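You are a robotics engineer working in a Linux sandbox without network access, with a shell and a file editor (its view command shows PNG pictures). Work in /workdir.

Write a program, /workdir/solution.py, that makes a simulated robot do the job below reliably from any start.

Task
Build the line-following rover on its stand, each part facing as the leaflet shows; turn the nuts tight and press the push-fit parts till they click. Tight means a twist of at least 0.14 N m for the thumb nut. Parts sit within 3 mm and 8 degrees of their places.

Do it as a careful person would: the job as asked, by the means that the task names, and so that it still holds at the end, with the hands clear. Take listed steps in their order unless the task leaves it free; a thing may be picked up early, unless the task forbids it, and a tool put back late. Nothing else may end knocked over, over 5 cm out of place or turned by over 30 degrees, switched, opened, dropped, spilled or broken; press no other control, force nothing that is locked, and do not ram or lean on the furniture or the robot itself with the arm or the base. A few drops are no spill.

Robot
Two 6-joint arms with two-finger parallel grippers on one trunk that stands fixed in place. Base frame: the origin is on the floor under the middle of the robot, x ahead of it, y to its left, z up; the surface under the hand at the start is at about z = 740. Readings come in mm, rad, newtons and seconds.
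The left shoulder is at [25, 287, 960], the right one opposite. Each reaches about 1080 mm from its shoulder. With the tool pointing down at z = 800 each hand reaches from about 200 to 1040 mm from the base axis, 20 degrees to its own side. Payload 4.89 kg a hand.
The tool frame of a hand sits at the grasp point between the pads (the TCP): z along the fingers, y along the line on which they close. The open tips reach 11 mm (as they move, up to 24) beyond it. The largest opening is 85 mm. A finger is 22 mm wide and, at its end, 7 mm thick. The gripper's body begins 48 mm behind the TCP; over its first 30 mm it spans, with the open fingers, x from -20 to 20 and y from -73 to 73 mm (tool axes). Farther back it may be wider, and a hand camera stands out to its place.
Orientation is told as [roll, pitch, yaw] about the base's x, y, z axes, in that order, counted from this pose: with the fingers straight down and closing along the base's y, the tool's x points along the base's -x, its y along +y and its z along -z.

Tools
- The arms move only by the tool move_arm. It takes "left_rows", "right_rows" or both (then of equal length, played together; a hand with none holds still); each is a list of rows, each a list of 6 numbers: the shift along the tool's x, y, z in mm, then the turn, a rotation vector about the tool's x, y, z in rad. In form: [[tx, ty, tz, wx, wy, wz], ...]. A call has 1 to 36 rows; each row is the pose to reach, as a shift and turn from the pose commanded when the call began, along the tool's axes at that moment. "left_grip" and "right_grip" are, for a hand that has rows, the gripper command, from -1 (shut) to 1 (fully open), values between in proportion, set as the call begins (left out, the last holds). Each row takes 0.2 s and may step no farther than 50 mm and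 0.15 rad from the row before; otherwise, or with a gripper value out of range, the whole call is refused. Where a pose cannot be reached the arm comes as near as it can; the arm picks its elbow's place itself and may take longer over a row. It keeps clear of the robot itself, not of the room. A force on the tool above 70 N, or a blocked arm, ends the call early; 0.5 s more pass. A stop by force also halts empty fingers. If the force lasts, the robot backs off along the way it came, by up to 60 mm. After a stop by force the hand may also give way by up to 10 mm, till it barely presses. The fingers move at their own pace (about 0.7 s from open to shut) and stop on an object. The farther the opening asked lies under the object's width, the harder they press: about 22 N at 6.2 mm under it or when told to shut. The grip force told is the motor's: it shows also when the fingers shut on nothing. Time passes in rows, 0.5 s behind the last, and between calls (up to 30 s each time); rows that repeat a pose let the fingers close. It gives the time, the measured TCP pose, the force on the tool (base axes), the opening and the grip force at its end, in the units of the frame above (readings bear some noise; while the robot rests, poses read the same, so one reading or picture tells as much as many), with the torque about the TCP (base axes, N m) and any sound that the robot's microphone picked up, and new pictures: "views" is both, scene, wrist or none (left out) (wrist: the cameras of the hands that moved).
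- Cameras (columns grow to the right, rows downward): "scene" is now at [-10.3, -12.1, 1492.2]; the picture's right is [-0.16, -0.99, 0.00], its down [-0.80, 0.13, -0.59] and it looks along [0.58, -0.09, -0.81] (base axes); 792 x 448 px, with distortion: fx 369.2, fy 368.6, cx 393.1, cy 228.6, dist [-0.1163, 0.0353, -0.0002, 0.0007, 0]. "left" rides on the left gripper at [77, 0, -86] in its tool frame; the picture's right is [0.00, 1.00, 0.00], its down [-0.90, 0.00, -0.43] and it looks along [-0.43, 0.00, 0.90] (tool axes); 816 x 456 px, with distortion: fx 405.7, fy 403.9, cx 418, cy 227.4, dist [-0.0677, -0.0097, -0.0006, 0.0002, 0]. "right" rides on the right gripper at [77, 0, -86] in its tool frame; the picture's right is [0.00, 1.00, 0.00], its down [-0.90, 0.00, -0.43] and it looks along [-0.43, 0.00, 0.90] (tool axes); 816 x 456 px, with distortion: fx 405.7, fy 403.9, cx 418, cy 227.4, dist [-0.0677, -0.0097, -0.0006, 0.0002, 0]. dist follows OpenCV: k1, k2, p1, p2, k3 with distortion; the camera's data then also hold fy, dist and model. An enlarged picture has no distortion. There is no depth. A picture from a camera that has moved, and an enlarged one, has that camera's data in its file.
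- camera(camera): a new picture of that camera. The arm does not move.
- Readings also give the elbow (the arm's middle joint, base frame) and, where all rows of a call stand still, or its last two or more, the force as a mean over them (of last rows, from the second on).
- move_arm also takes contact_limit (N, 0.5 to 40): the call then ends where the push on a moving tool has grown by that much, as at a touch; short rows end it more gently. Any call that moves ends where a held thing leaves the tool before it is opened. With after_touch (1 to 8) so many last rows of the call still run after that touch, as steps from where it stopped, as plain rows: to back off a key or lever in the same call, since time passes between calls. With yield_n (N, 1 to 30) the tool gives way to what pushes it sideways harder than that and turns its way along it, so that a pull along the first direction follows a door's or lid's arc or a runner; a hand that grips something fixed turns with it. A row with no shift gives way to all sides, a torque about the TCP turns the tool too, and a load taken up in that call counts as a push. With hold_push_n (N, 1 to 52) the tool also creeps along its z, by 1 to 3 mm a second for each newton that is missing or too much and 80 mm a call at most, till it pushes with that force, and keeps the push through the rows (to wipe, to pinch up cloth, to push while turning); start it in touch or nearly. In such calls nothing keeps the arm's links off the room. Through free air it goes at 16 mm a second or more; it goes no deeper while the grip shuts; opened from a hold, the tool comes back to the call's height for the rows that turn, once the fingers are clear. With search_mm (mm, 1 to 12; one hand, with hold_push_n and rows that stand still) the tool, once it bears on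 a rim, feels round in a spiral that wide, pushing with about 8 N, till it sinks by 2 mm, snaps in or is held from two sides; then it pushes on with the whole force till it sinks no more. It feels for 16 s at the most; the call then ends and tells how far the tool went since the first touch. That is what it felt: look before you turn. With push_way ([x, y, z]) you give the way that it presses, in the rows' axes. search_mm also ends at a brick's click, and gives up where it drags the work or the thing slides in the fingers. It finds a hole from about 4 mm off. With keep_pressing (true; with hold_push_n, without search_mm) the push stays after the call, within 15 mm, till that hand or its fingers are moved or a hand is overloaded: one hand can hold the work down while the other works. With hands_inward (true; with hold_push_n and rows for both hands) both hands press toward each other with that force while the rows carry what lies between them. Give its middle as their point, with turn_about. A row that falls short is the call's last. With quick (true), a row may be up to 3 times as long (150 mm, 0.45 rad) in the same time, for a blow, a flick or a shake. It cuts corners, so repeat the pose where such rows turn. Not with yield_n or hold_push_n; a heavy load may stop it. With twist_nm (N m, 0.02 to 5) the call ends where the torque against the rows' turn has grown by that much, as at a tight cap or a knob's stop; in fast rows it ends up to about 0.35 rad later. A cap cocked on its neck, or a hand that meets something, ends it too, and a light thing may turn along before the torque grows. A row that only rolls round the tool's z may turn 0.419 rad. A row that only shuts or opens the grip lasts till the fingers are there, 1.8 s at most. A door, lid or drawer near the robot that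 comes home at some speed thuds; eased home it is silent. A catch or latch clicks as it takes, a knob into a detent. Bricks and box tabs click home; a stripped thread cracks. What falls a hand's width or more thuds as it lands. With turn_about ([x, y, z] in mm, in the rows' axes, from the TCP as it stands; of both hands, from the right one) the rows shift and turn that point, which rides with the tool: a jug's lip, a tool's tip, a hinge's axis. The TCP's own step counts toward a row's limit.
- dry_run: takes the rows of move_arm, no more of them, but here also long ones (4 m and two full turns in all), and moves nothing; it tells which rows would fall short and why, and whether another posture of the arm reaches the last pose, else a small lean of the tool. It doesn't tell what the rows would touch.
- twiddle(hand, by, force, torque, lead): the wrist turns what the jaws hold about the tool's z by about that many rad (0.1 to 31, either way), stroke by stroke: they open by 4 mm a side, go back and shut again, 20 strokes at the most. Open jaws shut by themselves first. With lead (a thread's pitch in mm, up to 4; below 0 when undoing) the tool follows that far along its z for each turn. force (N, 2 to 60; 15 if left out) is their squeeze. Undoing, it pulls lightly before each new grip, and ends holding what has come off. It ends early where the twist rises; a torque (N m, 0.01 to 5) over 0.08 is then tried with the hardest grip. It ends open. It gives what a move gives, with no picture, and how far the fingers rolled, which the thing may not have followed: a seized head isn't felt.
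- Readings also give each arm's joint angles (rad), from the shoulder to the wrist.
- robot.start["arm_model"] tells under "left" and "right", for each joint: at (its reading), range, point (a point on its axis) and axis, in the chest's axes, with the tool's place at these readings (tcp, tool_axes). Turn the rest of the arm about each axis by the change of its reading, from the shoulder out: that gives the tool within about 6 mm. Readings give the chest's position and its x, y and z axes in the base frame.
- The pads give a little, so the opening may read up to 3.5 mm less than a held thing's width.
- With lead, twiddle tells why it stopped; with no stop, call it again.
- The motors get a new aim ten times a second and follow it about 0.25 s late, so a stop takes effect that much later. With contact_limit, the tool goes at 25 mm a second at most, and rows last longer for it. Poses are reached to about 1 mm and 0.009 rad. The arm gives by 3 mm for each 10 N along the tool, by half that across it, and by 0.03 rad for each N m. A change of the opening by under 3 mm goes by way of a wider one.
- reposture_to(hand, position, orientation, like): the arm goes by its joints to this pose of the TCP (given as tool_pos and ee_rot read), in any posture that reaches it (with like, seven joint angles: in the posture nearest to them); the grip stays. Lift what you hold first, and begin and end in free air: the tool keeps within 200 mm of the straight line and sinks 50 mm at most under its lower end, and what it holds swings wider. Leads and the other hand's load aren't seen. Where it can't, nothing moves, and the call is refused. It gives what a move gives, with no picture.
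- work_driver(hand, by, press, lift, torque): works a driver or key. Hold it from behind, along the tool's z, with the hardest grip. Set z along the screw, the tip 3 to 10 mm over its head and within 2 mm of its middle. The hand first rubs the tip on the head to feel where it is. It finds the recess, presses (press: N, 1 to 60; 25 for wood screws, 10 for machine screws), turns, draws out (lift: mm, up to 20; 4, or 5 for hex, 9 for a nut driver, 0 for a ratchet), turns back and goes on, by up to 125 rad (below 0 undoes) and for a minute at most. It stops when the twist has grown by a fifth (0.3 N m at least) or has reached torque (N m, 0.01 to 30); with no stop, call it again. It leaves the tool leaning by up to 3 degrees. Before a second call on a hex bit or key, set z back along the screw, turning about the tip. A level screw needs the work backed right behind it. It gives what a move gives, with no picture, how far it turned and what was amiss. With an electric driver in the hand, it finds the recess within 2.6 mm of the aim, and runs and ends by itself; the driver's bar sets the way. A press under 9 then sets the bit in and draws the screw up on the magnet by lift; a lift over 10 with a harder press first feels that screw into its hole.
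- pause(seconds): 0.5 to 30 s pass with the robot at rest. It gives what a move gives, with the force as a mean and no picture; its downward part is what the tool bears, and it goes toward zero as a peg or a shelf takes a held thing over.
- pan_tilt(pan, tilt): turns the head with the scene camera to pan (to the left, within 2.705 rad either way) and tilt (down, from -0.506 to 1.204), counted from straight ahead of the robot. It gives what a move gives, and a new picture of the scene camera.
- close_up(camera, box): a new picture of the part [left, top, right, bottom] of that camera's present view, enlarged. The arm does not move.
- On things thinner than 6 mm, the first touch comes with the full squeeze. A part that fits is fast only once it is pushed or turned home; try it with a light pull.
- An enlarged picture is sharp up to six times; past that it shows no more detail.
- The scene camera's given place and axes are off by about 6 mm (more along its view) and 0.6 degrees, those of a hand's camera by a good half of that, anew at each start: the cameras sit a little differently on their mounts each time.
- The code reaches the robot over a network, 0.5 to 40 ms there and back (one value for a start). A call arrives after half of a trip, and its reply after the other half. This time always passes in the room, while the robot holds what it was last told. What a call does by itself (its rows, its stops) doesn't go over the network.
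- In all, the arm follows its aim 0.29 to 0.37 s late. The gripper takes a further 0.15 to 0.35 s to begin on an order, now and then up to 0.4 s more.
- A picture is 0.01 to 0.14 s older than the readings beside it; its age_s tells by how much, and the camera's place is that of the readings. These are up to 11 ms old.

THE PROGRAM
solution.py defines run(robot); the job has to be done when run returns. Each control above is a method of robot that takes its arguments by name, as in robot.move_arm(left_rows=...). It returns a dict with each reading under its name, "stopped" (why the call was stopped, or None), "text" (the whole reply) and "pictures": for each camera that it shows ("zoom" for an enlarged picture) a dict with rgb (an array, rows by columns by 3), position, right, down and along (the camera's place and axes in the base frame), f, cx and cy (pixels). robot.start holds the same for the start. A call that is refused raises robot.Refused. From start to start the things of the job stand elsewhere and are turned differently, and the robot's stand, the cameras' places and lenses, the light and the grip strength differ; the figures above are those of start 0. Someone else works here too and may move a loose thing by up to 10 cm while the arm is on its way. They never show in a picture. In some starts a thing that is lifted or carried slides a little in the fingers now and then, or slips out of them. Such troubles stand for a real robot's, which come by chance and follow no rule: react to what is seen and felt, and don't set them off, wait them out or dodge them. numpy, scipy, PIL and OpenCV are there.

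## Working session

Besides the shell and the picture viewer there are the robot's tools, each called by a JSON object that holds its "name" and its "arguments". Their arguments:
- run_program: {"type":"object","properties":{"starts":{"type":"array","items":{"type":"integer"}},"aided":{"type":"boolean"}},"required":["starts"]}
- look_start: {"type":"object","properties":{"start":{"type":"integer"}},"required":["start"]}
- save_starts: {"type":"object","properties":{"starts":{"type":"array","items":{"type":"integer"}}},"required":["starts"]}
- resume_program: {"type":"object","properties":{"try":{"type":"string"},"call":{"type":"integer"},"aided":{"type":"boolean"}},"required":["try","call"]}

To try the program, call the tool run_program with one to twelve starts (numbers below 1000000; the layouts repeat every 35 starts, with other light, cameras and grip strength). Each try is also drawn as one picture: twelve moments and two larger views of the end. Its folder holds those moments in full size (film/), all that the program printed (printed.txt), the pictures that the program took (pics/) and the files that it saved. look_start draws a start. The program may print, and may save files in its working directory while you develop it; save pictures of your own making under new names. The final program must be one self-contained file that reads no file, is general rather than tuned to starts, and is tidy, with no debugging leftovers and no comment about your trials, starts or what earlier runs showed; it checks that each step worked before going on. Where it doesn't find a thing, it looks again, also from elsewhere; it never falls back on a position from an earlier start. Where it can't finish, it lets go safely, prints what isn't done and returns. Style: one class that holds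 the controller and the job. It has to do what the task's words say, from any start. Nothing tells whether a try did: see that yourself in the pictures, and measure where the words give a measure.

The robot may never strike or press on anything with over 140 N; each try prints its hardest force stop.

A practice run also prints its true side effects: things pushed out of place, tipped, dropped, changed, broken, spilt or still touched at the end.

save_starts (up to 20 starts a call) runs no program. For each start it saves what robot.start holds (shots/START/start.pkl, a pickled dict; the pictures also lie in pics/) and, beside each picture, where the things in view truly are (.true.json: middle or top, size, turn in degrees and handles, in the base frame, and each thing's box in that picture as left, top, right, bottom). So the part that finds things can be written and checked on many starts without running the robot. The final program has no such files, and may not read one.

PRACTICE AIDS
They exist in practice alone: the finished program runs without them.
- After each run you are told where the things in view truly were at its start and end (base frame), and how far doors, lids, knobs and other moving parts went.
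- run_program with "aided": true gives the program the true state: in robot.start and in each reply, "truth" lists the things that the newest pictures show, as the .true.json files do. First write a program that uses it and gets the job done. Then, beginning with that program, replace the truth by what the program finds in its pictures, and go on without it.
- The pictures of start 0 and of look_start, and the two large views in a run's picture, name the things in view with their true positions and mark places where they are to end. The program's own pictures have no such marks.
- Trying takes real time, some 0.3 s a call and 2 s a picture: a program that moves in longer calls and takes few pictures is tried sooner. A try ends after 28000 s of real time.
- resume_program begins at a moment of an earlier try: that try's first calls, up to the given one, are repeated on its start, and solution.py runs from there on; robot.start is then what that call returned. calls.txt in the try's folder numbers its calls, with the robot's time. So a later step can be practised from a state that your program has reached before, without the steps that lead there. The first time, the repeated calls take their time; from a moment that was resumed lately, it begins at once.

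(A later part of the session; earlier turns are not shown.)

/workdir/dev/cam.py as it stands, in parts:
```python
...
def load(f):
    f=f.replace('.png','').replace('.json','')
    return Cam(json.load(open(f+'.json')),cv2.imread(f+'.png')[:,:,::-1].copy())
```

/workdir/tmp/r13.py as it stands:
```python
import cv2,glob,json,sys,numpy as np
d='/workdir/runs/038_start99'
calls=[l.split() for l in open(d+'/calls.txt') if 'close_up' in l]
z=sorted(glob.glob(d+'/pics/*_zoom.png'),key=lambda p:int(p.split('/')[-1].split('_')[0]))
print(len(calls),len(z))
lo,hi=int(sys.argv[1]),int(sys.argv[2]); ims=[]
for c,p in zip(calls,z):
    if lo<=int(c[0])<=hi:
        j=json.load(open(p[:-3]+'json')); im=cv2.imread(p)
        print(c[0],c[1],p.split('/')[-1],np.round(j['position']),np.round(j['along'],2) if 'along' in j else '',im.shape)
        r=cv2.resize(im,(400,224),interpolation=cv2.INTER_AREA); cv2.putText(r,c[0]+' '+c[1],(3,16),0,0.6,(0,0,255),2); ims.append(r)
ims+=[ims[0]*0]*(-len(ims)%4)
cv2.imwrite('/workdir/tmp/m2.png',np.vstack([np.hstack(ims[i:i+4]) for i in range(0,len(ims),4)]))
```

View /workdir/tmp/m2.png

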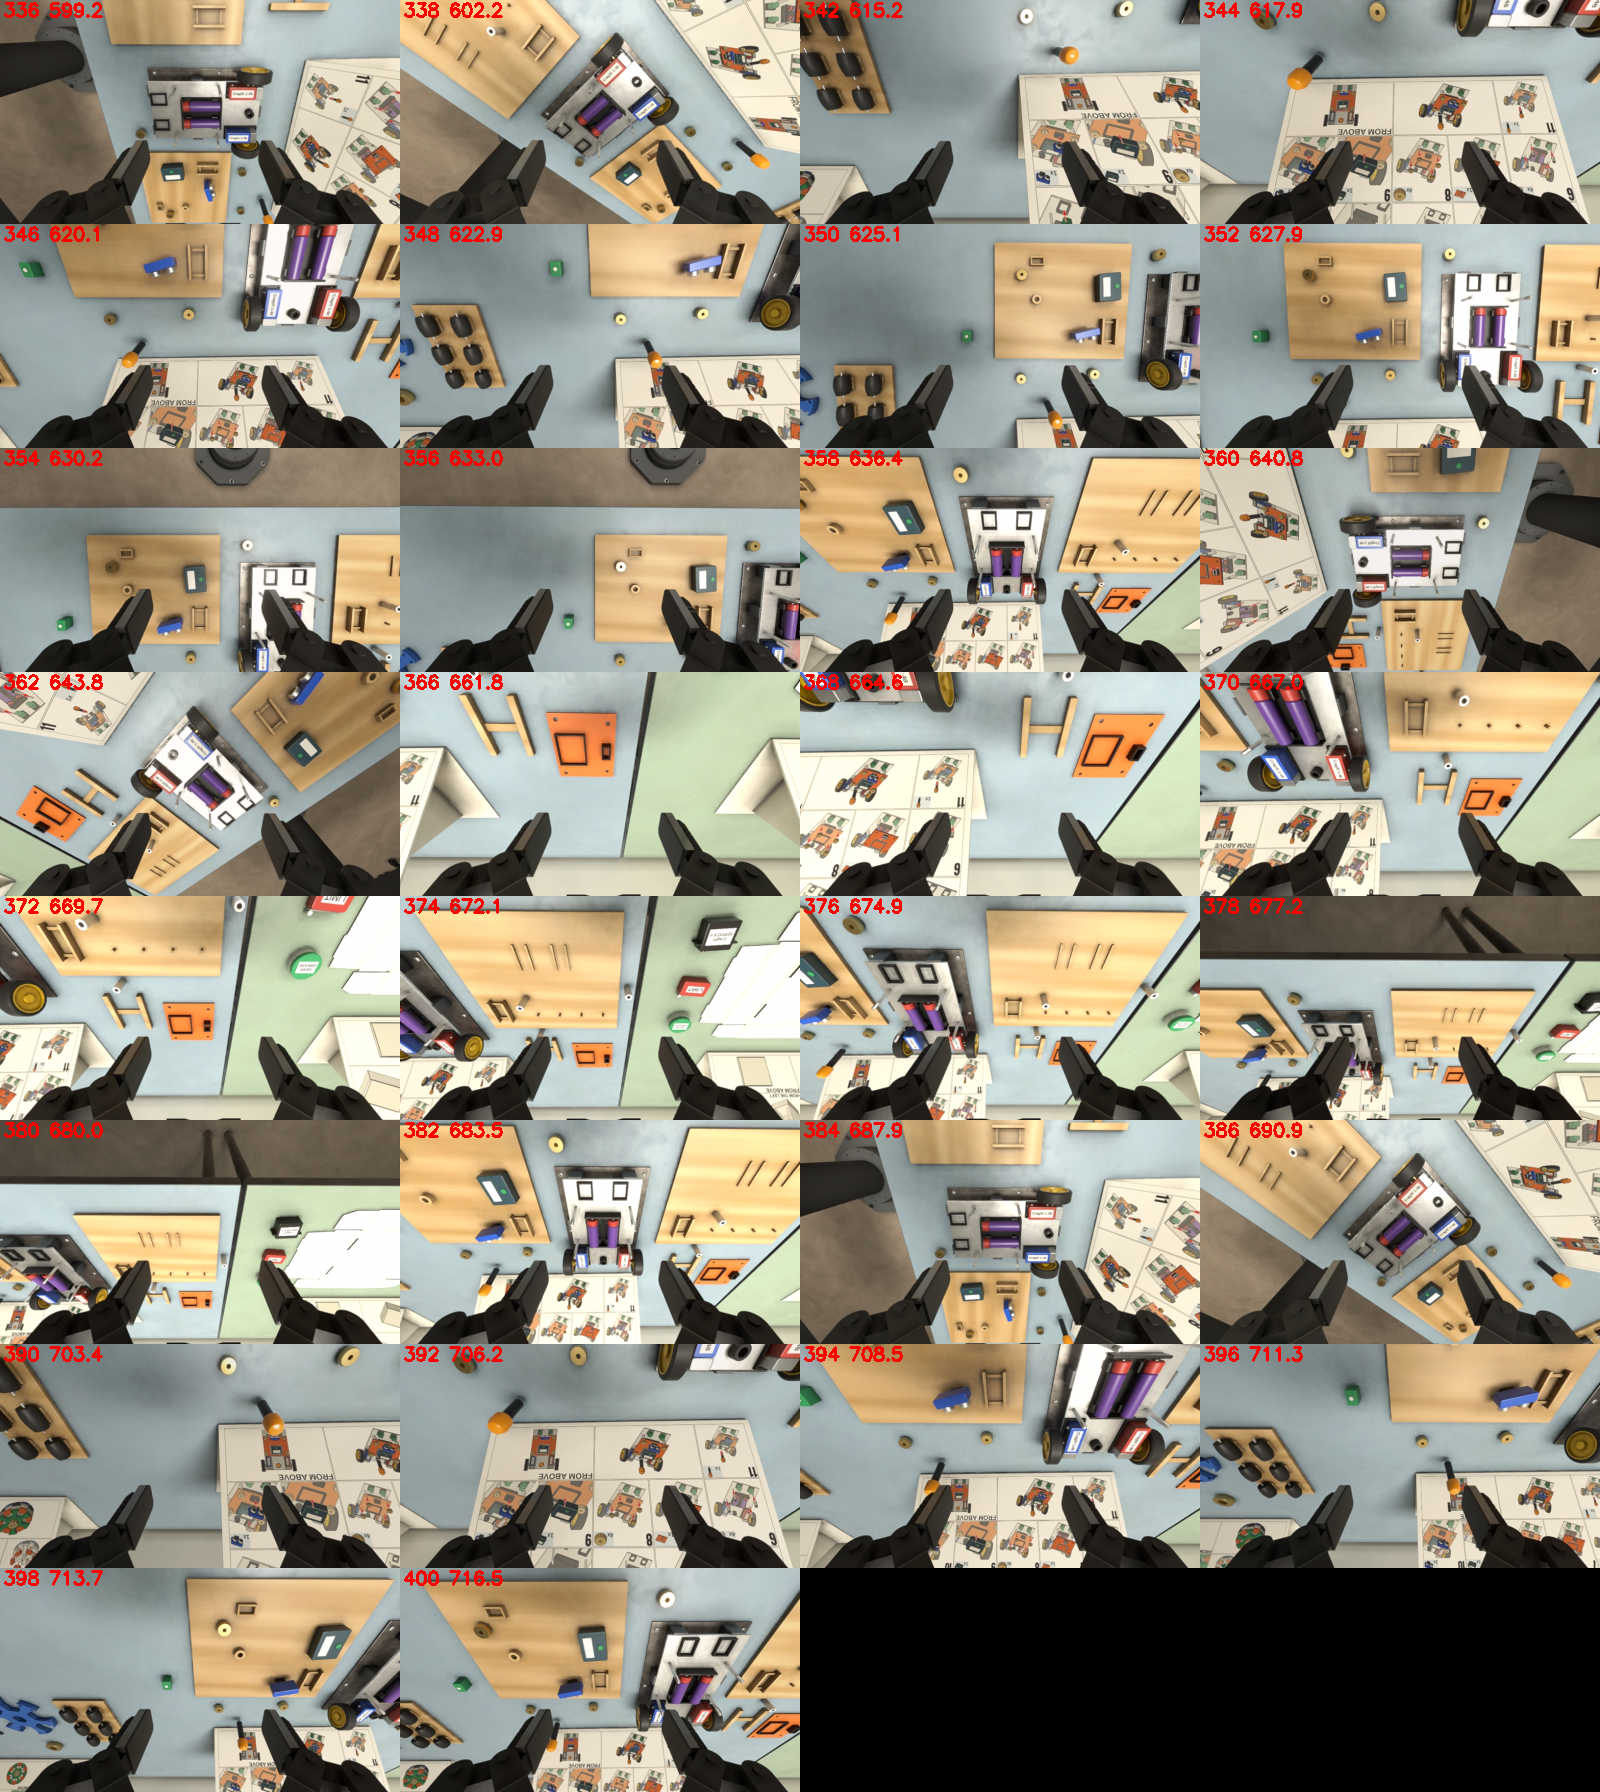

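```bash
cd /workdir && python tmp/r13.py 280 318; sed -n 285,318p runs/038_start99/calls.txt | tr '\n' ';'; grep -n "def " src/f_job.py src/d_arm.py | cut -c1-150
```

```text
170 170
291 520.3 330_zoom.png [805. -24. 942.] [-0.43 -0.01 -0.9 ] (453, 816, 3)
293 524.8 332_zoom.png [878. 129. 948.] [-0.   -0.43 -0.9 ] (453, 816, 3)
296 530.9 335_zoom.png [811. -33. 949.] [ 0.3   0.31 -0.9 ] (453, 816, 3)
298 536.5 338_zoom.png [817.  78. 914.] [ 0.35 -0.24 -0.91] (453, 816, 3)
312 560.7 352_zoom.png [ 654. -129. 1057.] [-0.    0.43 -0.9 ] (453, 816, 3)
314 564.3 354_zoom.png [ 444. -191.  922.] [ 0.61  0.61 -0.5 ] (453, 816, 3)
316 569.5 357_zoom.png [443. 226. 921.] [ 0.61 -0.61 -0.5 ] (453, 816, 3)
318 573.7 359_zoom.png [ 860.  340. 1025.] [ 0.42 -0.01 -0.91] (453, 816, 3)
285 513.1 s move_arm;286 514.4 s move_arm;287 515.7 s move_arm;288 517.0 s move_arm;289 518.4 s move_arm;290 520.3 s move_arm;291 520.3 s close_up;292 524.8 s move_arm;293 524.8 s close_up;294 530.0 s move_arm;295 530.9 s move_arm;296 530.9 s close_up;297 536.5 s move_arm;298 536.5 s close_up;299 538.4 s move_arm;300 540.5 s move_arm;301 541.6 s move_arm;302 542.7 s move_arm;303 543.7 s move_arm;304 544.8 s move_arm;305 545.9 s move_arm;306 547.2 s move_arm;307 549.0 s move_arm;308 554.2 s move_arm;309 556.9 s move_arm;310 558.2 s move_arm;311 560.7 s move_arm;312 560.7 s close_up;313 564.3 s move_arm;314 564.3 s close_up;315 569.5 s move_arm;316 569.5 s close_up;317 573.7 s move_arm;318 573.7 s close_up;src/f_job.py:19:    def __init__(self, robot):
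src/f_job.py:39:    def tool(self, hand):
src/f_job.py:43:    def width(self, hand):
src/f_job.py:46:    def play(self, hand, poses, opening=None, **options):
src/f_job.py:61:    def listen(self):
src/f_job.py:66:    def move(self, hand, goal, opening=None, stride=40.0, **options):
src/f_job.py:69:    def stay(self, hand, rows, opening=None, **options):
src/f_job.py:72:    def home_in(self, hand, goal, within):
src/f_job.py:82:    def force(self, hand):
src/f_job.py:85:    def resistance(self, hand, way):
src/f_job.py:88:    def nudge(self, hand, shift):
src/f_job.py:91:    def advance(self, hand, way, length, most):
src/f_job.py:116:    def travel(self, hand, goal, opening=None):
src/f_job.py:123:        def room(tool, floor):
src/f_job.py:126:        def leeway(tool):
src/f_job.py:151:    def back_off(self, hand, length=55):
src/f_job.py:154:    def park(self, hand):
src/f_job.py:159:    def use(self, hand):
src/f_job.py:166:    def chassis(self):
src/f_job.py:169:    def work_area(self, margin=(0, 0)):
src/f_job.py:172:    def fixed(self):
src/f_job.py:175:    def known(self, without=None):
src/f_job.py:178:    def screens(self, part):
src/f_job.py:183:    def forget(self, part):
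src/f_job.py:186:    def obstacles(self, things=None):
src/f_job.py:191:    def relief(self, things, middle, extent):
src/f_job.py:201:    def floors(self, point, radius):
src/f_job.py:208:    def track(self, base, views, part):
src/f_job.py:219:    def missing(self, part):
src/f_job.py:224:    def picture(self, camera, centre, half):
src/f_job.py:234:    def look(self, hand, point, radius, screens=()):
src/f_job.py:246:    def go_and_look(self, hand, point, radius, cost, ranges=(220, 290, 370), without=None):
src/f_job.py:256:        def hindrance(tool):
src/f_job.py:270:    def look_anew(self, hand, point, radius, views, axis=None, **options):
src/f_job.py:275:        def cost(tool, sight):
src/f_job.py:289:    def find_stand(self):
src/f_job.py:312:    def calibrate(self, hand):
src/f_job.py:327:    def sweep(self, hand, slant=0.0):
src/f_job.py:337:    def tour(self, slant=0.0):
src/f_job.py:348:    def fill_album(self):
src/f_job.py:354:    def revisit(self):
src/f_job.py:364:    def find_furniture(self, views):
src/f_job.py:376:    def find_deck_rest(self, views):
src/f_job.py:389:    def identify(self, part, views, places, count, least, reach=None):
src/f_job.py:408:    def sunk(self, part, place):
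src/f_job.py:412:    def possible(self, part, place):
src/f_job.py:417:    def is_new(self, guess, others=()):
src/f_job.py:423:    def places_for(self, part, views, middle, extent):
src/f_job.py:430:    def find_parts(self, part, views, least=FOUND):
src/f_job.py:438:    def survey(self):
src/f_job.py:454:    def locate(self, part):
src/f_job.py:481:    def dismiss(self, part):
src/f_job.py:487:    def confirm(self, part):
src/f_job.py:495:    def follow_up(self, part, views, area, likely, enough):
src/f_job.py:500:        def guesses():
src/f_job.py:517:    def hunt(self, part, near):
src/f_job.py:536:    def failures(self, hand, tool):
src/f_job.py:540:    def hardship(self, hand, tool, opening, cloud, way_in=(0, 0, 0)):
src/f_job.py:553:    def plan(self, part, things, goals, way_in=(0, 0, 0), play=4.5, awkward=False):
src/f_job.py:573:        def extra(plan):
src/f_job.py:586:    def plan_seating(self, part, step, things):
src/f_job.py:591:        def goals(grip):
src/f_job.py:600:    def free_spots(self, part, avoid):
src/f_job.py:608:        def disc(radius):
src/f_job.py:628:    def plan_relay(self, part, things, avoid, awkward):
src/f_job.py:640:        def goals(grip):
src/f_job.py:649:    def plan_prod(self, step, things):
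src/f_job.py:663:    def plan_push(self, part, cloud, way, length):
src/f_job.py:668:        def room(push):
src/f_job.py:685:    def plan_shove(self, part, things, avoid):
src/f_job.py:697:        def extra(shove):
src/f_job.py:704:    def in_the_way(self, part, hand, tool, way_in, opening, load=None):
src/f_job.py:712:    def holding(self, hand):
src/f_job.py:715:    def dropped(self, hand):
src/f_job.py:718:    def grasp(self, part, plan):
src/f_job.py:748:    def lift(self, hand):
src/f_job.py:752:        def room(shift):
src/f_job.py:755:        def free(aside):
src/f_job.py:765:    def draw(self, hand, way):
src/f_job.py:768:    def let_go(self, hand, play):
src/f_job.py:777:    def lose(self, hand):
src/f_job.py:783:    def put_down(self, hand, place):
src/f_job.py:796:    def put_aside(self, hand):
src/f_job.py:804:    def aim(self, hand, step, place):
src/f_job.py:819:    def short(self, hand, step):
src/f_job.py:823:    def insert(self, hand, step, place):
src/f_job.py:845:    def tighten(self, hand, step):
src/f_job.py:859:    def seat(self, hand, step, place):
src/f_job.py:879:    def finish(self, hand, step):
src/f_job.py:897:    def prod(self, step, part):
src/f_job.py:909:    def refasten(self, steps, middle, part, due):
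src/f_job.py:915:    def secure(self, part, step, views, least=FAINT):
src/f_job.py:935:    def accept(self, part, step, place):
src/f_job.py:945:    def relay(self, part, avoid):
src/f_job.py:954:    def shove(self, part, avoid):
src/f_job.py:972:    def seat_of(self, step):
src/f_job.py:975:    def way(self, step):
src/f_job.py:978:    def entered(self, part, step):
src/f_job.py:984:    def make_way(self, part, step, plan):
src/f_job.py:1011:    def work_on(self, part, step):
src/f_job.py:1030:    def do(self, step):
src/f_job.py:1056:    def withdraw(self):
src/f_job.py:1065:    def build(self):
src/f_job.py:1079:def run(robot):
src/d_arm.py:13:def tip(width):
src/d_arm.py:18:def fingers(inner, outer=None):
src/d_arm.py:23:    def pair(half, near, far, top, bottom):
src/d_arm.py:31:def gripper(inner, outer):
src/d_arm.py:40:def posture(hand, tool):
src/d_arm.py:56:def reachable(hand, tool, spare=12):
src/d_arm.py:61:def hand_for(point):
src/d_arm.py:65:def path(hand, start, end, stride=40.0):
src/d_arm.py:70:    def at(share):
src/d_arm.py:82:def cloud_of(points):
src/d_arm.py:86:def nearest(solids, place, cloud, most, least=-np.inf):
src/d_arm.py:97:def clearance(hand, tool, opening, cloud, floor, load=None, most=25, least=-np.inf):
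src/d_arm.py:110:def grips(part, awkward):
src/d_arm.py:135:def lean_of(tool):
src/d_arm.py:140:def slope_of(tool):
src/d_arm.py:145:def cheapest(options, extra, patience=8):
```

View /workdir/tmp/m2.png

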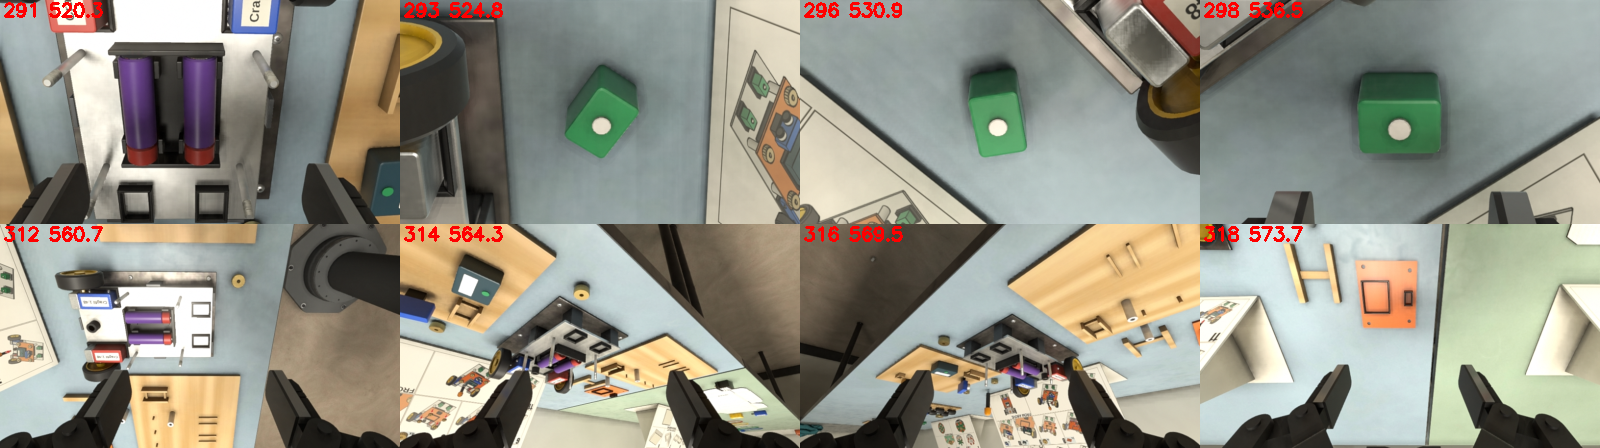

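```bash
cd /workdir && cp solution.py tmp/final_solution.py && md5sum tmp/final_solution.py runs/038_start99/solution.py && sed -n 46,66p src/f_job.py && sed -n 116,152p src/f_job.py && sed -n 495,535p src/f_job.py && sed -n 712,718p src/f_job.py && sed -n 777,783p src/f_job.py && sed -n 859,880p src/f_job.py
cat > solution.py <<'E'
def run(robot):
    s = robot.start
    print(s.get('stopped'))
    print(s.get('text', '')[:1200])
    r = robot.pause(seconds=4)
    print([l for l in r['text'].splitlines() if 'sound' in l.lower() or 'thud' in l.lower()])
E
```

```text
2d64fee9be74ab45dac2610b3e9eab30  tmp/final_solution.py
2d64fee9be74ab45dac2610b3e9eab30  runs/038_start99/solution.py
    def play(self, hand, poses, opening=None, **options):
        """Moves through poses, counted from where the hand stands. False if something stopped it."""
        if opening is not None:
            options[hand + '_grip'] = float(np.clip(2 * opening / OPEN - 1, -1, 1))
        base = self.tool(hand)
        for first in range(0, len(poses), 22):
            batch = poses[first:first + 22]
            steps = [inverse(base) @ goal for goal in batch]
            rows = [np.round(np.r_[step[:3, 3], turn_vector(step[:3, :3])], 5).tolist() for step in steps]
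            self.state, base = self.robot.move_arm(**{hand + '_rows': rows}, **options), batch[-1]
            self.listen()
            if self.state['stopped']:
                return False
        return True

    def listen(self):
        heard = ' '.join(line for line in self.state['text'].splitlines() if line.startswith('heard'))
        self.owed += heard.count('pop') - heard.count('snap')
        self.popped |= 'pop' in heard

    def move(self, hand, goal, opening=None, stride=40.0, **options):
    def travel(self, hand, goal, opening=None):
        """Goes to a pose by a way that keeps clear of everything. A load is carried low, so that it can't fall far."""
        start, cloud = self.tool(hand), self.obstacles()
        span = (0, OPEN) if opening is not None else (self.width(hand),) * 2
        far = np.hypot(*(goal - start)[:2, 3]) > 70
        floors = self.table, self.table + far * (28 if self.load else HEADROOM - 15), self.table

        def room(tool, floor):
            return clearance(hand, tool, span, cloud, floor, self.load) if reachable(hand, tool, 3) else -99

        def leeway(tool):
            return next(depth for depth in range(0, 1000, 8) if room(shifted(tool, -(depth + 8) * Z), floors[1]) < 12)

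        enough, best, most = min(15, room(start, self.table) - 2, room(goal, self.table) - 2), None, -np.inf
        for rise, back in sorted(itertools.product((0, 30, 60, 110, 180, 260), (0, 70, 160)), key=sum):
            height = max(start[2, 3], goal[2, 3]) + rise
            up, over = (shifted(p, (height - p[2, 3]) * Z - back * X) for p in (start, goal))
            legs = [path(hand, a, b, 20 if self.load else 40) for a, b in ((start, up), (up, over), (over, goal))]
            least = [min(room(tool, floor) for tool in leg) for leg, floor in zip(legs, floors)]
            merit = min(least[0] - min(enough, 0), *least[1:])
            if merit > most:
                best, most, level = legs[0] + legs[1] + legs[2], merit, [] if back else [up] + legs[1]
            if merit >= max(enough, 0):
                break
        if self.load and far and level:
            depths = minimum_filter1d([leeway(tool) for tool in level], 3)
            low = [shifted(tool, -depth * Z) for tool, depth in zip(level, depths)]
            best = [tool for a, b in zip([start] + low, low + [goal]) for tool in path(hand, a, b, 25)]
        if most >= min(enough, 3) and self.play(hand, best + [goal] * 2, opening):
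            if gap(self.tool(hand), goal)[0] < 10:
                return True
        if not self.dropped(hand):
            self.mishaps.append((hand, goal))
        return False

    def back_off(self, hand, length=55):
        return self.move(hand, self.tool(hand) @ pose(-length * Z), stride=20)
    def follow_up(self, part, views, area, likely, enough):
        """Looks closely wherever some views suggest a missing part: within an area, or about some likely points.

        What then has enough evidence counts as found. Gives the things that remain in doubt.
        """
        def guesses():
            places = self.places_for(part, views, *area)
            yield from self.identify(part, views, places, self.missing(part), FAINT)
            yield from self.identify(part, views, likely, 1, FAINT, reach=55)
            yield from self.identify(part, views, places, 2, FAINT)
            yield from (thing(part, pose(place)) for place in places[:2])

        tried, doubtful = [], []
        for guess in guesses():
            if all(gap(guess.pose, other.pose)[0] > 0.7 * size_of(part.body) for other in tried):
                tried.append(guess)
                if self.locate(guess) and self.is_new(guess):
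                    (self.loose if guess.share > enough else doubtful).append(guess)
            if not self.missing(part):
                break
        return doubtful

    def hunt(self, part, near):
        """Looks for a missing part about a place, and then all over the work area, from above and aslant."""
        near, views = np.r_[near[:2], self.table + 10], []
        for _ in range(3):
            self.look_anew(hand_for(near), near, 170, views, ranges=(340, 420))
        doubtful = self.follow_up(part, views, (near, (170, 170)), [near], LIKELY)
        everywhere = self.work_area((90, 20))
        if self.missing(part) and part in SHINY and self.album:
            self.follow_up(part, self.revisit(), everywhere, [], FAINT)
        tiles = apply(self.chassis, list(itertools.product((-80, 0, 80), (-40, 40), [0])))
        for slant in (0.0, 0.7):
            if self.missing(part):
                doubtful += self.follow_up(part, self.tour(slant), everywhere, tiles, LIKELY)
        for guess in sorted(doubtful, key=lambda guess: -guess.share):
            if self.missing(part) and self.is_new(guess):
                self.loose.append(guess)

    # ------------------------------------------------------------ planning

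    def holding(self, hand):
        return self.load is not None and abs(self.width(hand) - self.load.grip.width + 0.8) < 3

    def dropped(self, hand):
        return self.load is not None and not self.holding(hand)

    def grasp(self, part, plan):
    def lose(self, hand):
        """Takes note that the part has slipped out of the fingers."""
        self.astray.append(thing(self.load.kind, self.tool(hand) @ self.load.pose))
        self.load = None
        self.back_off(hand, 25)

    def put_down(self, hand, place):
    def seat(self, hand, step, place):
        """Takes the held part to its seat, given on its base, and puts it in. True if it is then fast there."""
        part, base = step.kind, self.bases[step.on]
        for attempt in range(3):
            hover = shifted(base.pose @ place @ inverse(self.load.pose), -self.way(step) * (part.engage + 8))
            if self.dropped(hand) or self.owed > due(part):
                break
            arrived = self.move(hand, hover, stride=8) if attempt else self.travel(hand, hover)
            if not arrived or self.dropped(hand):
                break
            if self.insert(hand, step, place):
                return self.finish(hand, step)
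        if self.holding(hand):
            self.mishaps.append((hand, hover))
            self.move(hand, shifted(self.tool(hand), -10 * self.way(step)), stride=5)
            self.put_aside(hand)
        else:
            self.lose(hand)
        return False

    def finish(self, hand, step):
        """Takes the held part, which is past its seat's rim, home and lets it go. True if it is then fast there.
```

{"name": "resume_program", "arguments": {"try": "038_start99", "call": 308}}

```text
start 99: the program ran to its end; ended at 559 s after 1 calls; force stops 0; side effects: rover eye left is still touched; picture: runs/039_start99/film.png
truly, at the start (base frame, mm): long spacer middle [554.0, -7.0, 755.0], turned 23.0 degrees; long spacer middle [710.0, 199.0, 763.0], turned -137.0 degrees; long spacer middle [808.0, 199.0, 755.0], turned 106.0 degrees; long spacer middle [692.0, 379.0, 755.0], turned -155.0 degrees; top deck middle [916.0, 308.0, 748.0], turned 180.0 degrees; gear motor middle [569.0, 313.0, 758.0], turned 123.0 degrees; rover wheel middle [740.0, 145.0, 776.0], turned -176.0 degrees; line sensor middle [878.0, 35.0, 750.0], turned 145.0 degrees; gear motor middle [593.0, -216.0, 759.0], turned 18.0 degrees; rover wheel middle [740.0, -165.0, 776.0], turned -173.0 degrees; line sensor middle [750.0, -437.0, 750.0], turned -91.0 degrees; battery cell middle [813.0, 449.0, 749.0], turned -90.0 degrees; battery cell middle [912.0, 123.0, 749.0], turned 94.0 degrees; thumb nut middle [595.0, -73.0, 746.0], turned -11.0 degrees; thumb nut middle [825.0, -184.0, 746.0], turned -139.0 degrees; thumb nut middle [835.0, -332.0, 746.0], turned -170.0 degrees
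truly, at the end (base frame, mm): long spacer middle [554.0, -7.0, 755.0], turned 23.0 degrees; long spacer middle [710.0, 199.0, 763.0], turned -137.0 degrees; long spacer middle [808.0, 199.0, 755.0], turned 106.0 degrees; long spacer middle [692.0, 379.0, 755.0], turned -155.0 degrees; top deck middle [916.0, 308.0, 748.0], turned 180.0 degrees; gear motor middle [801.0, 34.0, 783.0], turned -90.0 degrees; rover wheel middle [813.0, 60.0, 783.0], turned 180.0 degrees; gear motor middle [802.0, -52.0, 783.0], turned -90.0 degrees; rover wheel middle [814.0, -79.0, 783.0], turned 6.0 degrees; line sensor middle [750.0, -437.0, 750.0], turned -91.0 degrees; battery cell middle [728.0, -27.0, 783.0], turned 90.0 degrees; battery cell middle [728.0, 8.0, 784.0], turned -90.0 degrees; thumb nut middle [595.0, -73.0, 746.0], turned -11.0 degrees; thumb nut middle [825.0, -184.0, 746.0], turned -139.0 degrees; thumb nut middle [835.0, -332.0, 746.0], turned -170.0 degrees; thumb nut middle [636.0, -334.0, 754.0], turned 47.0 degrees
None
time: 554.2
left_tool_pos: [606.6, 17.9, 879.5]
left_ee_rot: [-0.003, 0.0, 1.34]
left_wrist_force: [-0.6, -0.2, 0.2]
left_ft_torque: [-0.02, -0.02, -0.01]
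left_width: 20.8
left_gripper_force: 44.5
left_joint angles: [0.436, 0.562, 0.0, 1.541, 2.107, 1.573, 1.777]
left_elbow: [262.5, 316.6, 1319.7]
right_tool_pos: [479.5, -498.4, 1077.8]
right_ee_rot: [-0.001, 0.002, -0.001]
right_wrist_force: [0.5, 0.0, 0.7]
right_ft_torque: [-0.01, 0.0, -0.03]
right_width: 84.9
right_gripper_force: 0.1
right_joint angles: [-0.503, -0.194, 0.0, 1.911, 1.716, 1.574, -0.501]
right_elbow: [-8.2, -377.1, 1376.1]
left joints allow a turn about the tool's z of: [4.712, -1.222]
chest position: [0.0, -0.0, 959.9]
chest axes: [[1.0, 0.0, -0.0001], [0.0, 1.0, 0.0], [0.0001, 0.0, 1.0]]
head pan, tilt: [-0.127, 0.648]
[]
```

```bash
cd /workdir && cp tmp/final_solution.py solution.py && md5sum solution.py
```

```text
2d64fee9be74ab45dac2610b3e9eab30  solution.py
```

```bash
cd /workdir && cat > solution.py <<'E'
def run(robot):
    s = robot.start
    print(s.get('stopped'))
    print('\n'.join(l for l in s.get('text', '').splitlines() if not l.startswith(('right', 'chest', 'head pan'))))
    r = robot.pause(seconds=4)
    print([l for l in r['text'].splitlines() if l.startswith('heard')])
E
```

```text
(no output)
```

{"name": "resume_program", "arguments": {"try": "038_start99", "call": 309}}

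```text
start 99: the program ran to its end; ended at 561 s after 1 calls; force stops 0; side effects: rover eye left is still touched; picture: runs/040_start99/film.png
truly, at the start (base frame, mm): long spacer middle [554.0, -7.0, 755.0], turned 23.0 degrees; long spacer middle [710.0, 199.0, 763.0], turned -137.0 degrees; long spacer middle [808.0, 199.0, 755.0], turned 106.0 degrees; long spacer middle [692.0, 379.0, 755.0], turned -155.0 degrees; top deck middle [916.0, 308.0, 748.0], turned 180.0 degrees; gear motor middle [569.0, 313.0, 758.0], turned 123.0 degrees; rover wheel middle [740.0, 145.0, 776.0], turned -176.0 degrees; line sensor middle [878.0, 35.0, 750.0], turned 145.0 degrees; gear motor middle [593.0, -216.0, 759.0], turned 18.0 degrees; rover wheel middle [740.0, -165.0, 776.0], turned -173.0 degrees; line sensor middle [750.0, -437.0, 750.0], turned -91.0 degrees; battery cell middle [813.0, 449.0, 749.0], turned -90.0 degrees; battery cell middle [912.0, 123.0, 749.0], turned 94.0 degrees; thumb nut middle [595.0, -73.0, 746.0], turned -11.0 degrees; thumb nut middle [825.0, -184.0, 746.0], turned -139.0 degrees; thumb nut middle [835.0, -332.0, 746.0], turned -170.0 degrees
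truly, at the end (base frame, mm): long spacer middle [554.0, -7.0, 755.0], turned 23.0 degrees; long spacer middle [710.0, 199.0, 763.0], turned -137.0 degrees; long spacer middle [808.0, 199.0, 755.0], turned 106.0 degrees; top deck middle [916.0, 308.0, 748.0], turned 180.0 degrees; gear motor middle [801.0, 34.0, 783.0], turned -90.0 degrees; rover wheel middle [813.0, 60.0, 783.0], turned 180.0 degrees; line sensor middle [652.0, 18.0, 795.0], turned -89.0 degrees; gear motor middle [802.0, -52.0, 783.0], turned -90.0 degrees; rover wheel middle [814.0, -79.0, 783.0], turned 6.0 degrees; line sensor middle [750.0, -437.0, 750.0], turned -91.0 degrees; battery cell middle [728.0, -27.0, 783.0], turned 90.0 degrees; battery cell middle [728.0, 8.0, 784.0], turned -90.0 degrees; thumb nut middle [595.0, -73.0, 746.0], turned -11.0 degrees; thumb nut middle [825.0, -184.0, 746.0], turned -139.0 degrees; thumb nut middle [835.0, -332.0, 746.0], turned -170.0 degrees; thumb nut middle [636.0, -334.0, 754.0], turned 47.0 degrees
None
time: 556.7
left_tool_pos: [651.5, 17.0, 818.7]
left_ee_rot: [-0.012, 0.007, 1.579]
left_wrist_force: [-0.6, -0.2, 0.3]
left_mean force: [0.21, -0.35, -0.26]
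left_ft_torque: [0.01, 0.05, 0.01]
left_width: 20.7
left_gripper_force: 43.7
left_joint angles: [0.41, 0.71, 0.0, 1.466, 2.19, 1.571, 1.99]
left_elbow: [310.1, 304.6, 1282.3]
left joints allow a turn about the tool's z of: [4.887, -1.047]
[]
```

```bash
cd /workdir && cp tmp/final_solution.py solution.py && md5sum solution.py && sed -n 1030,1048p src/f_job.py && cat > tmp/r14.py <<'E'
import cv2,glob,json,sys,numpy as np
for d in sorted(glob.glob('/workdir/runs/038_*')):
    calls=[l.split() for l in open(d+'/calls.txt') if 'close_up' in l]
    z=sorted(glob.glob(d+'/pics/*_zoom.json'),key=lambda p:int(p.split('/')[-1].split('_')[0]))
    out=[];prev=0;wide=False
    for c,p in zip(calls,z):
        j=json.load(open(p)); w=j['f']<470
        if w and not wide: out.append([int(c[0]),float(c[1]),int(c[0])-prev,0])
        if w: out[-1][3]+=1
        wide=w; prev=int(c[0])
    print(d.split('start')[-1],len(calls),len(z),out)
E
python tmp/r14.py
```

```text
2d64fee9be74ab45dac2610b3e9eab30  solution.py
    def do(self, step):
        """Does one step of the leaflet, starting afresh whenever something goes amiss."""
        middle, untouched = self.seat_of(step)[:3, 3], list(self.loose)
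        self.owed, self.popped = due(step.kind), False
        self.mishaps, self.phantoms = [], []
        if step.kind in SHINY and self.done[-1].kind is not step.kind:
            self.fill_album()
        for _ in range(ATTEMPTS):
            self.refasten(self.done, middle, None, due(step.kind))
            while self.astray:
                part = self.astray.pop()
                if self.missing(part.kind):
                    self.hunt(part.kind, part.pose[:3, 3])
            if all(t.kind is not step.kind for t in self.loose):
                self.phantoms = []
                for doubtful in [t for t in self.loose if t.share < LIKELY]:
                    self.confirm(doubtful)
                self.hunt(step.kind, middle)
            part = min((t for t in self.loose if t.kind is step.kind), default=None,
100 193 193 [[6, 8.7, 2, 31], [327, 593.3, 2, 22], [508, 898.5, 2, 27], [675, 1312.1, 2, 3]]
101 182 182 [[6, 8.2, 2, 31], [343, 640.3, 2, 22], [524, 953.8, 2, 27]]
102 205 205 [[6, 9.2, 2, 31], [375, 722.8, 8, 3], [420, 814.7, 3, 22], [606, 1140.5, 2, 27]]
104 247 247 [[6, 8.8, 2, 31], [369, 670.9, 3, 22], [503, 894.0, 10, 3], [594, 1045.0, 2, 3], [630, 1100.2, 22, 23], [736, 1417.9, 11, 3], [789, 1568.7, 2, 22]]
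106 198 198 [[6, 9.1, 2, 31], [357, 640.4, 2, 22], [581, 1005.4, 2, 27], [728, 1384.2, 8, 3], [855, 1906.8, 11, 3]]
113 185 185 [[6, 8.7, 2, 31], [346, 624.2, 2, 22], [560, 996.5, 2, 27]]
118 206 206 [[6, 8.6, 2, 31], [368, 686.9, 3, 22], [575, 1054.4, 2, 27], [864, 2114.3, 2, 3]]
122 197 197 [[6, 8.3, 2, 31], [87, 186.8, 2, 3], [384, 726.4, 4, 22], [591, 1083.0, 2, 1], [595, 1090.7, 2, 1], [622, 1132.8, 21, 23]]
98 189 189 [[6, 8.8, 2, 31], [421, 735.0, 2, 22], [625, 1089.8, 2, 3], [658, 1145.2, 19, 23]]
99 170 170 [[6, 8.7, 2, 31], [312, 560.7, 14, 47], [438, 784.0, 2, 47]]
```

```bash
cd /workdir && sed -n 72,115p src/f_job.py && sed -n 718,748p src/f_job.py && sed -n 804,845p src/f_job.py && cat > solution.py <<'E'
def run(robot):
    s = robot.start
    print(s.get('stopped'))
    print('\n'.join(l for l in s.get('text', '').splitlines() if not l.startswith(('right', 'chest', 'head pan'))))
    r = robot.pause(seconds=4)
    print([l for l in r['text'].splitlines() if l.startswith('heard')])
E
```

```text
    def home_in(self, hand, goal, within):
        """Moves gently to a pose and takes out what is left of the error."""
        for _ in range(5):
            shift, angle = gap(self.tool(hand), goal)
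            if shift < within and angle < 0.006:
                break
            if not self.move(hand, goal, stride=10, contact_limit=6):
                return False
        return True

    def force(self, hand):
        return np.array(self.state.get(hand + '_mean force', self.state[hand + '_wrist_force']))

    def resistance(self, hand, way):
        return -self.force(hand) @ way

    def nudge(self, hand, shift):
        self.play(hand, [shifted(self.tool(hand), shift)] * 3)

    def advance(self, hand, way, length, most):
        """Feels its way forward by `length`, or until a click, a pop or a resistance of `most`.

        It gives way to what pushes it sideways, and at the end it takes the push off.
        """
        start, owed, free = self.tool(hand), self.owed, 2
        for _ in range(50):
            left = length - (self.tool(hand) - start)[:3, 3] @ way
            if left < 0.5 or self.owed != owed or self.resistance(hand, way) > most or self.dropped(hand):
                break
            if free < 2 or left < 2:
                aside = self.force(hand) + way * self.resistance(hand, way)
                self.nudge(hand, way * max(most / 20, 0.6) + aside / 10 * (np.linalg.norm(aside) > 1.5))
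                free = free + 1 if self.resistance(hand, way) < 1.2 else 0
                continue
            end, rows, free = shifted(self.tool(hand), way * left), [], 0
            while left > 0:
                left = max(left - np.clip(left / 8, 0.7, 3), 0)
                rows.append(shifted(end, -way * left))
            if self.play(hand, rows, contact_limit=2.5):
                break
        for _ in range(4):
            if self.resistance(hand, way) > 2.5:
                self.nudge(hand, -way * self.resistance(hand, way) / 4)

    def grasp(self, part, plan):
        """Closes the fingers on a part as planned. False if it has been moved, or if the fingers don't get it."""
        hand, grip = plan.hand, plan.grip
        self.use(hand)
        if not self.travel(hand, plan.place @ grip.tool @ pose(-55 * Z), plan.opening):
            return False
        view = self.look(hand, part.pose[:3, 3], 1.2 * size_of(part.body) + 10, self.screens(part))
        place = refine(part.body, plan.place, part.views[-2:] + [view], (1.5, 0.8))[0]
        fit = rate(part.body, place, [view], 0.6)
        if fit.share < min(FAINT, part.share - FOUND) and fit.amount > 30:
            return False
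        goal = nearest_alike(part.kind, place, plan.place) @ grip.tool
        down = all(self.move(hand, goal @ pose(-far * Z), stride=8, contact_limit=5) for far in (32, 0))
        if (down and self.home_in(hand, goal, 0.8)) or gap(self.tool(hand), goal)[0] < 2:
            self.stay(hand, 1, 0)
            held = inverse(self.tool(hand)) @ goal @ inverse(grip.tool)
            held[1, 3] = inverse(grip.tool)[1, 3]
            self.load = Record(kind=part.kind, body=part.body, grip=grip, pose=held)
            if self.holding(hand):
                self.forget(part)
                return True
            self.load = None
            self.stay(hand, 1, plan.opening)
        self.mishaps.append((hand, goal))
        self.back_off(hand)
        part.misses += 1
        if part.misses > 1 and part.share < LIKELY:
            self.dismiss(part)
        return False

    def lift(self, hand):
    def aim(self, hand, step, place):
        """Finds the held part and its base in one view. Gives the tool's pose for the part's place on that base."""
        load, base = self.load, self.bases[step.on]
        view = self.look(hand, apply(self.tool(hand), load.pose[:3, 3]), max(45, 0.8 * size_of(load.body)),
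                         [t for t in self.bases.values() if t is not base])
        belief = stiffness((0.6, 0.15, 0.6), (0.01, 0.03, 0.01), view.tool[:3, :3])
        fit = fitted(load.body, view.tool @ load.pose, [view], (2, 1.2, 0.7), belief)
        belief = stiffness((8, 0.15, 8), (0.01, 0.3, 0.01), view.tool[:3, :3])
        slid = fitted(load.body, view.tool @ load.pose, [view], (9, 5, 2.5, 1.2, 0.7), belief)
        if slid.total > fit.total + 0.1 * fit.amount:
            fit = slid
        load.pose = inverse(view.tool) @ nearest_alike(load.kind, fit.pose, view.tool @ load.pose)
        self.track(base, [view], thing(load.kind, fit.pose))
        return base.pose @ place @ inverse(load.pose)

    def short(self, hand, step):
        """How far the held part is felt to be from home."""
        return (self.seat_of(step) - self.tool(hand) @ self.load.pose)[:3, 3] @ self.way(step)

    def insert(self, hand, step, place):
        """Feels the held part past the rim of its seat, given on its base. False if it won't go in.

        A wheel that misses its shaft is hardly felt, for the rover slides in its stand; so that takes another look.
        """
        part, goal = step.kind, self.aim(hand, step, place)
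        way, owed = self.way(step), self.owed
        depth, enough, most = (7, 4, 2.7) if part is WHEEL else (3.5, 2, 5.5)
        for peck in range(10):
            aside = turn(way * 2.4 * peck) @ np.cross(way, X) * 0.45 * np.sqrt(peck)
            if self.short(hand, step) < part.engage + 1:
                self.nudge(hand, way * (self.short(hand, step) - part.engage - 2))
            self.home_in(hand, shifted(goal, aside - way * (part.engage + 2)), 0.35)
            self.advance(hand, way, self.short(hand, step) - part.engage + depth, most)
            if self.dropped(hand) or self.owed > owed:
                break
            if part is WHEEL:
                goal = self.aim(hand, step, place)
            if self.owed < owed or self.short(hand, step) < part.engage - enough:
                return True
        return False

    def tighten(self, hand, step):
```

{"name": "resume_program", "arguments": {"try": "038_start99", "call": 310}}

```text
start 99: the program ran to its end; ended at 562 s after 1 calls; force stops 0; side effects: rover eye left is still touched; picture: runs/041_start99/film.png
truly, at the start (base frame, mm): long spacer middle [554.0, -7.0, 755.0], turned 23.0 degrees; long spacer middle [710.0, 199.0, 763.0], turned -137.0 degrees; long spacer middle [808.0, 199.0, 755.0], turned 106.0 degrees; long spacer middle [692.0, 379.0, 755.0], turned -155.0 degrees; top deck middle [916.0, 308.0, 748.0], turned 180.0 degrees; gear motor middle [569.0, 313.0, 758.0], turned 123.0 degrees; rover wheel middle [740.0, 145.0, 776.0], turned -176.0 degrees; line sensor middle [878.0, 35.0, 750.0], turned 145.0 degrees; gear motor middle [593.0, -216.0, 759.0], turned 18.0 degrees; rover wheel middle [740.0, -165.0, 776.0], turned -173.0 degrees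; line sensor middle [750.0, -437.0, 750.0], turned -91.0 degrees; battery cell middle [813.0, 449.0, 749.0], turned -90.0 degrees; battery cell middle [912.0, 123.0, 749.0], turned 94.0 degrees; thumb nut middle [595.0, -73.0, 746.0], turned -11.0 degrees; thumb nut middle [825.0, -184.0, 746.0], turned -139.0 degrees; thumb nut middle [835.0, -332.0, 746.0], turned -170.0 degrees
truly, at the end (base frame, mm): long spacer middle [554.0, -7.0, 755.0], turned 23.0 degrees; long spacer middle [710.0, 199.0, 763.0], turned -137.0 degrees; long spacer middle [808.0, 199.0, 755.0], turned 106.0 degrees; top deck middle [916.0, 308.0, 748.0], turned 180.0 degrees; gear motor middle [801.0, 34.0, 783.0], turned -90.0 degrees; rover wheel middle [813.0, 60.0, 783.0], turned 180.0 degrees; line sensor middle [651.0, 18.0, 820.0], turned -89.0 degrees; gear motor middle [802.0, -52.0, 783.0], turned -90.0 degrees; rover wheel middle [814.0, -79.0, 783.0], turned 6.0 degrees; line sensor middle [750.0, -437.0, 750.0], turned -91.0 degrees; battery cell middle [728.0, -27.0, 783.0], turned 90.0 degrees; battery cell middle [728.0, 8.0, 784.0], turned -90.0 degrees; thumb nut middle [595.0, -73.0, 746.0], turned -11.0 degrees; thumb nut middle [825.0, -184.0, 746.0], turned -139.0 degrees; thumb nut middle [835.0, -332.0, 746.0], turned -170.0 degrees; thumb nut middle [636.0, -334.0, 754.0], turned 47.0 degrees
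None
time: 558.0
left_tool_pos: [650.4, 17.1, 843.7]
left_ee_rot: [-0.012, 0.007, 1.579]
left_wrist_force: [-0.6, -0.2, 0.3]
left_ft_torque: [-0.02, -0.03, -0.01]
left_width: 20.8
left_gripper_force: 44.5
left_joint angles: [0.41, 0.675, 0.0, 1.452, 2.142, 1.571, 1.99]
left_elbow: [301.5, 306.6, 1291.7]
left joints allow a turn about the tool's z of: [5.061, -1.047]
[]
```

```bash
cd /workdir && cp tmp/final_solution.py solution.py && md5sum solution.py && cat > tmp/r15.py <<'E'
import cv2,glob,json,sys,numpy as np
rows=[]
for s,at in [(100,675),(102,375),(104,503),(104,594),(104,736),(106,728),(106,855),(118,864),(122,87),(98,625)]:
    d=f'/workdir/runs/038_start{s}'
    calls=[l.split() for l in open(d+'/calls.txt') if 'close_up' in l]
    z=sorted(glob.glob(d+'/pics/*_zoom.png'),key=lambda p:int(p.split('/')[-1].split('_')[0]))
    i=[int(c[0]) for c in calls].index(at); ims=[]
    for k in (i-3,i-2,i-1,i,i+3,i+4):
        r=cv2.resize(cv2.imread(z[k]),(290,162),interpolation=cv2.INTER_AREA); cv2.putText(r,f'{s}: {calls[k][0]}',(3,16),0,0.6,(0,0,255),2); ims.append(r)
    rows.append(np.hstack(ims))
cv2.imwrite('/workdir/tmp/m2.png',np.vstack(rows))
E
python tmp/r15.py
```

```text
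2d64fee9be74ab45dac2610b3e9eab30  solution.py
```

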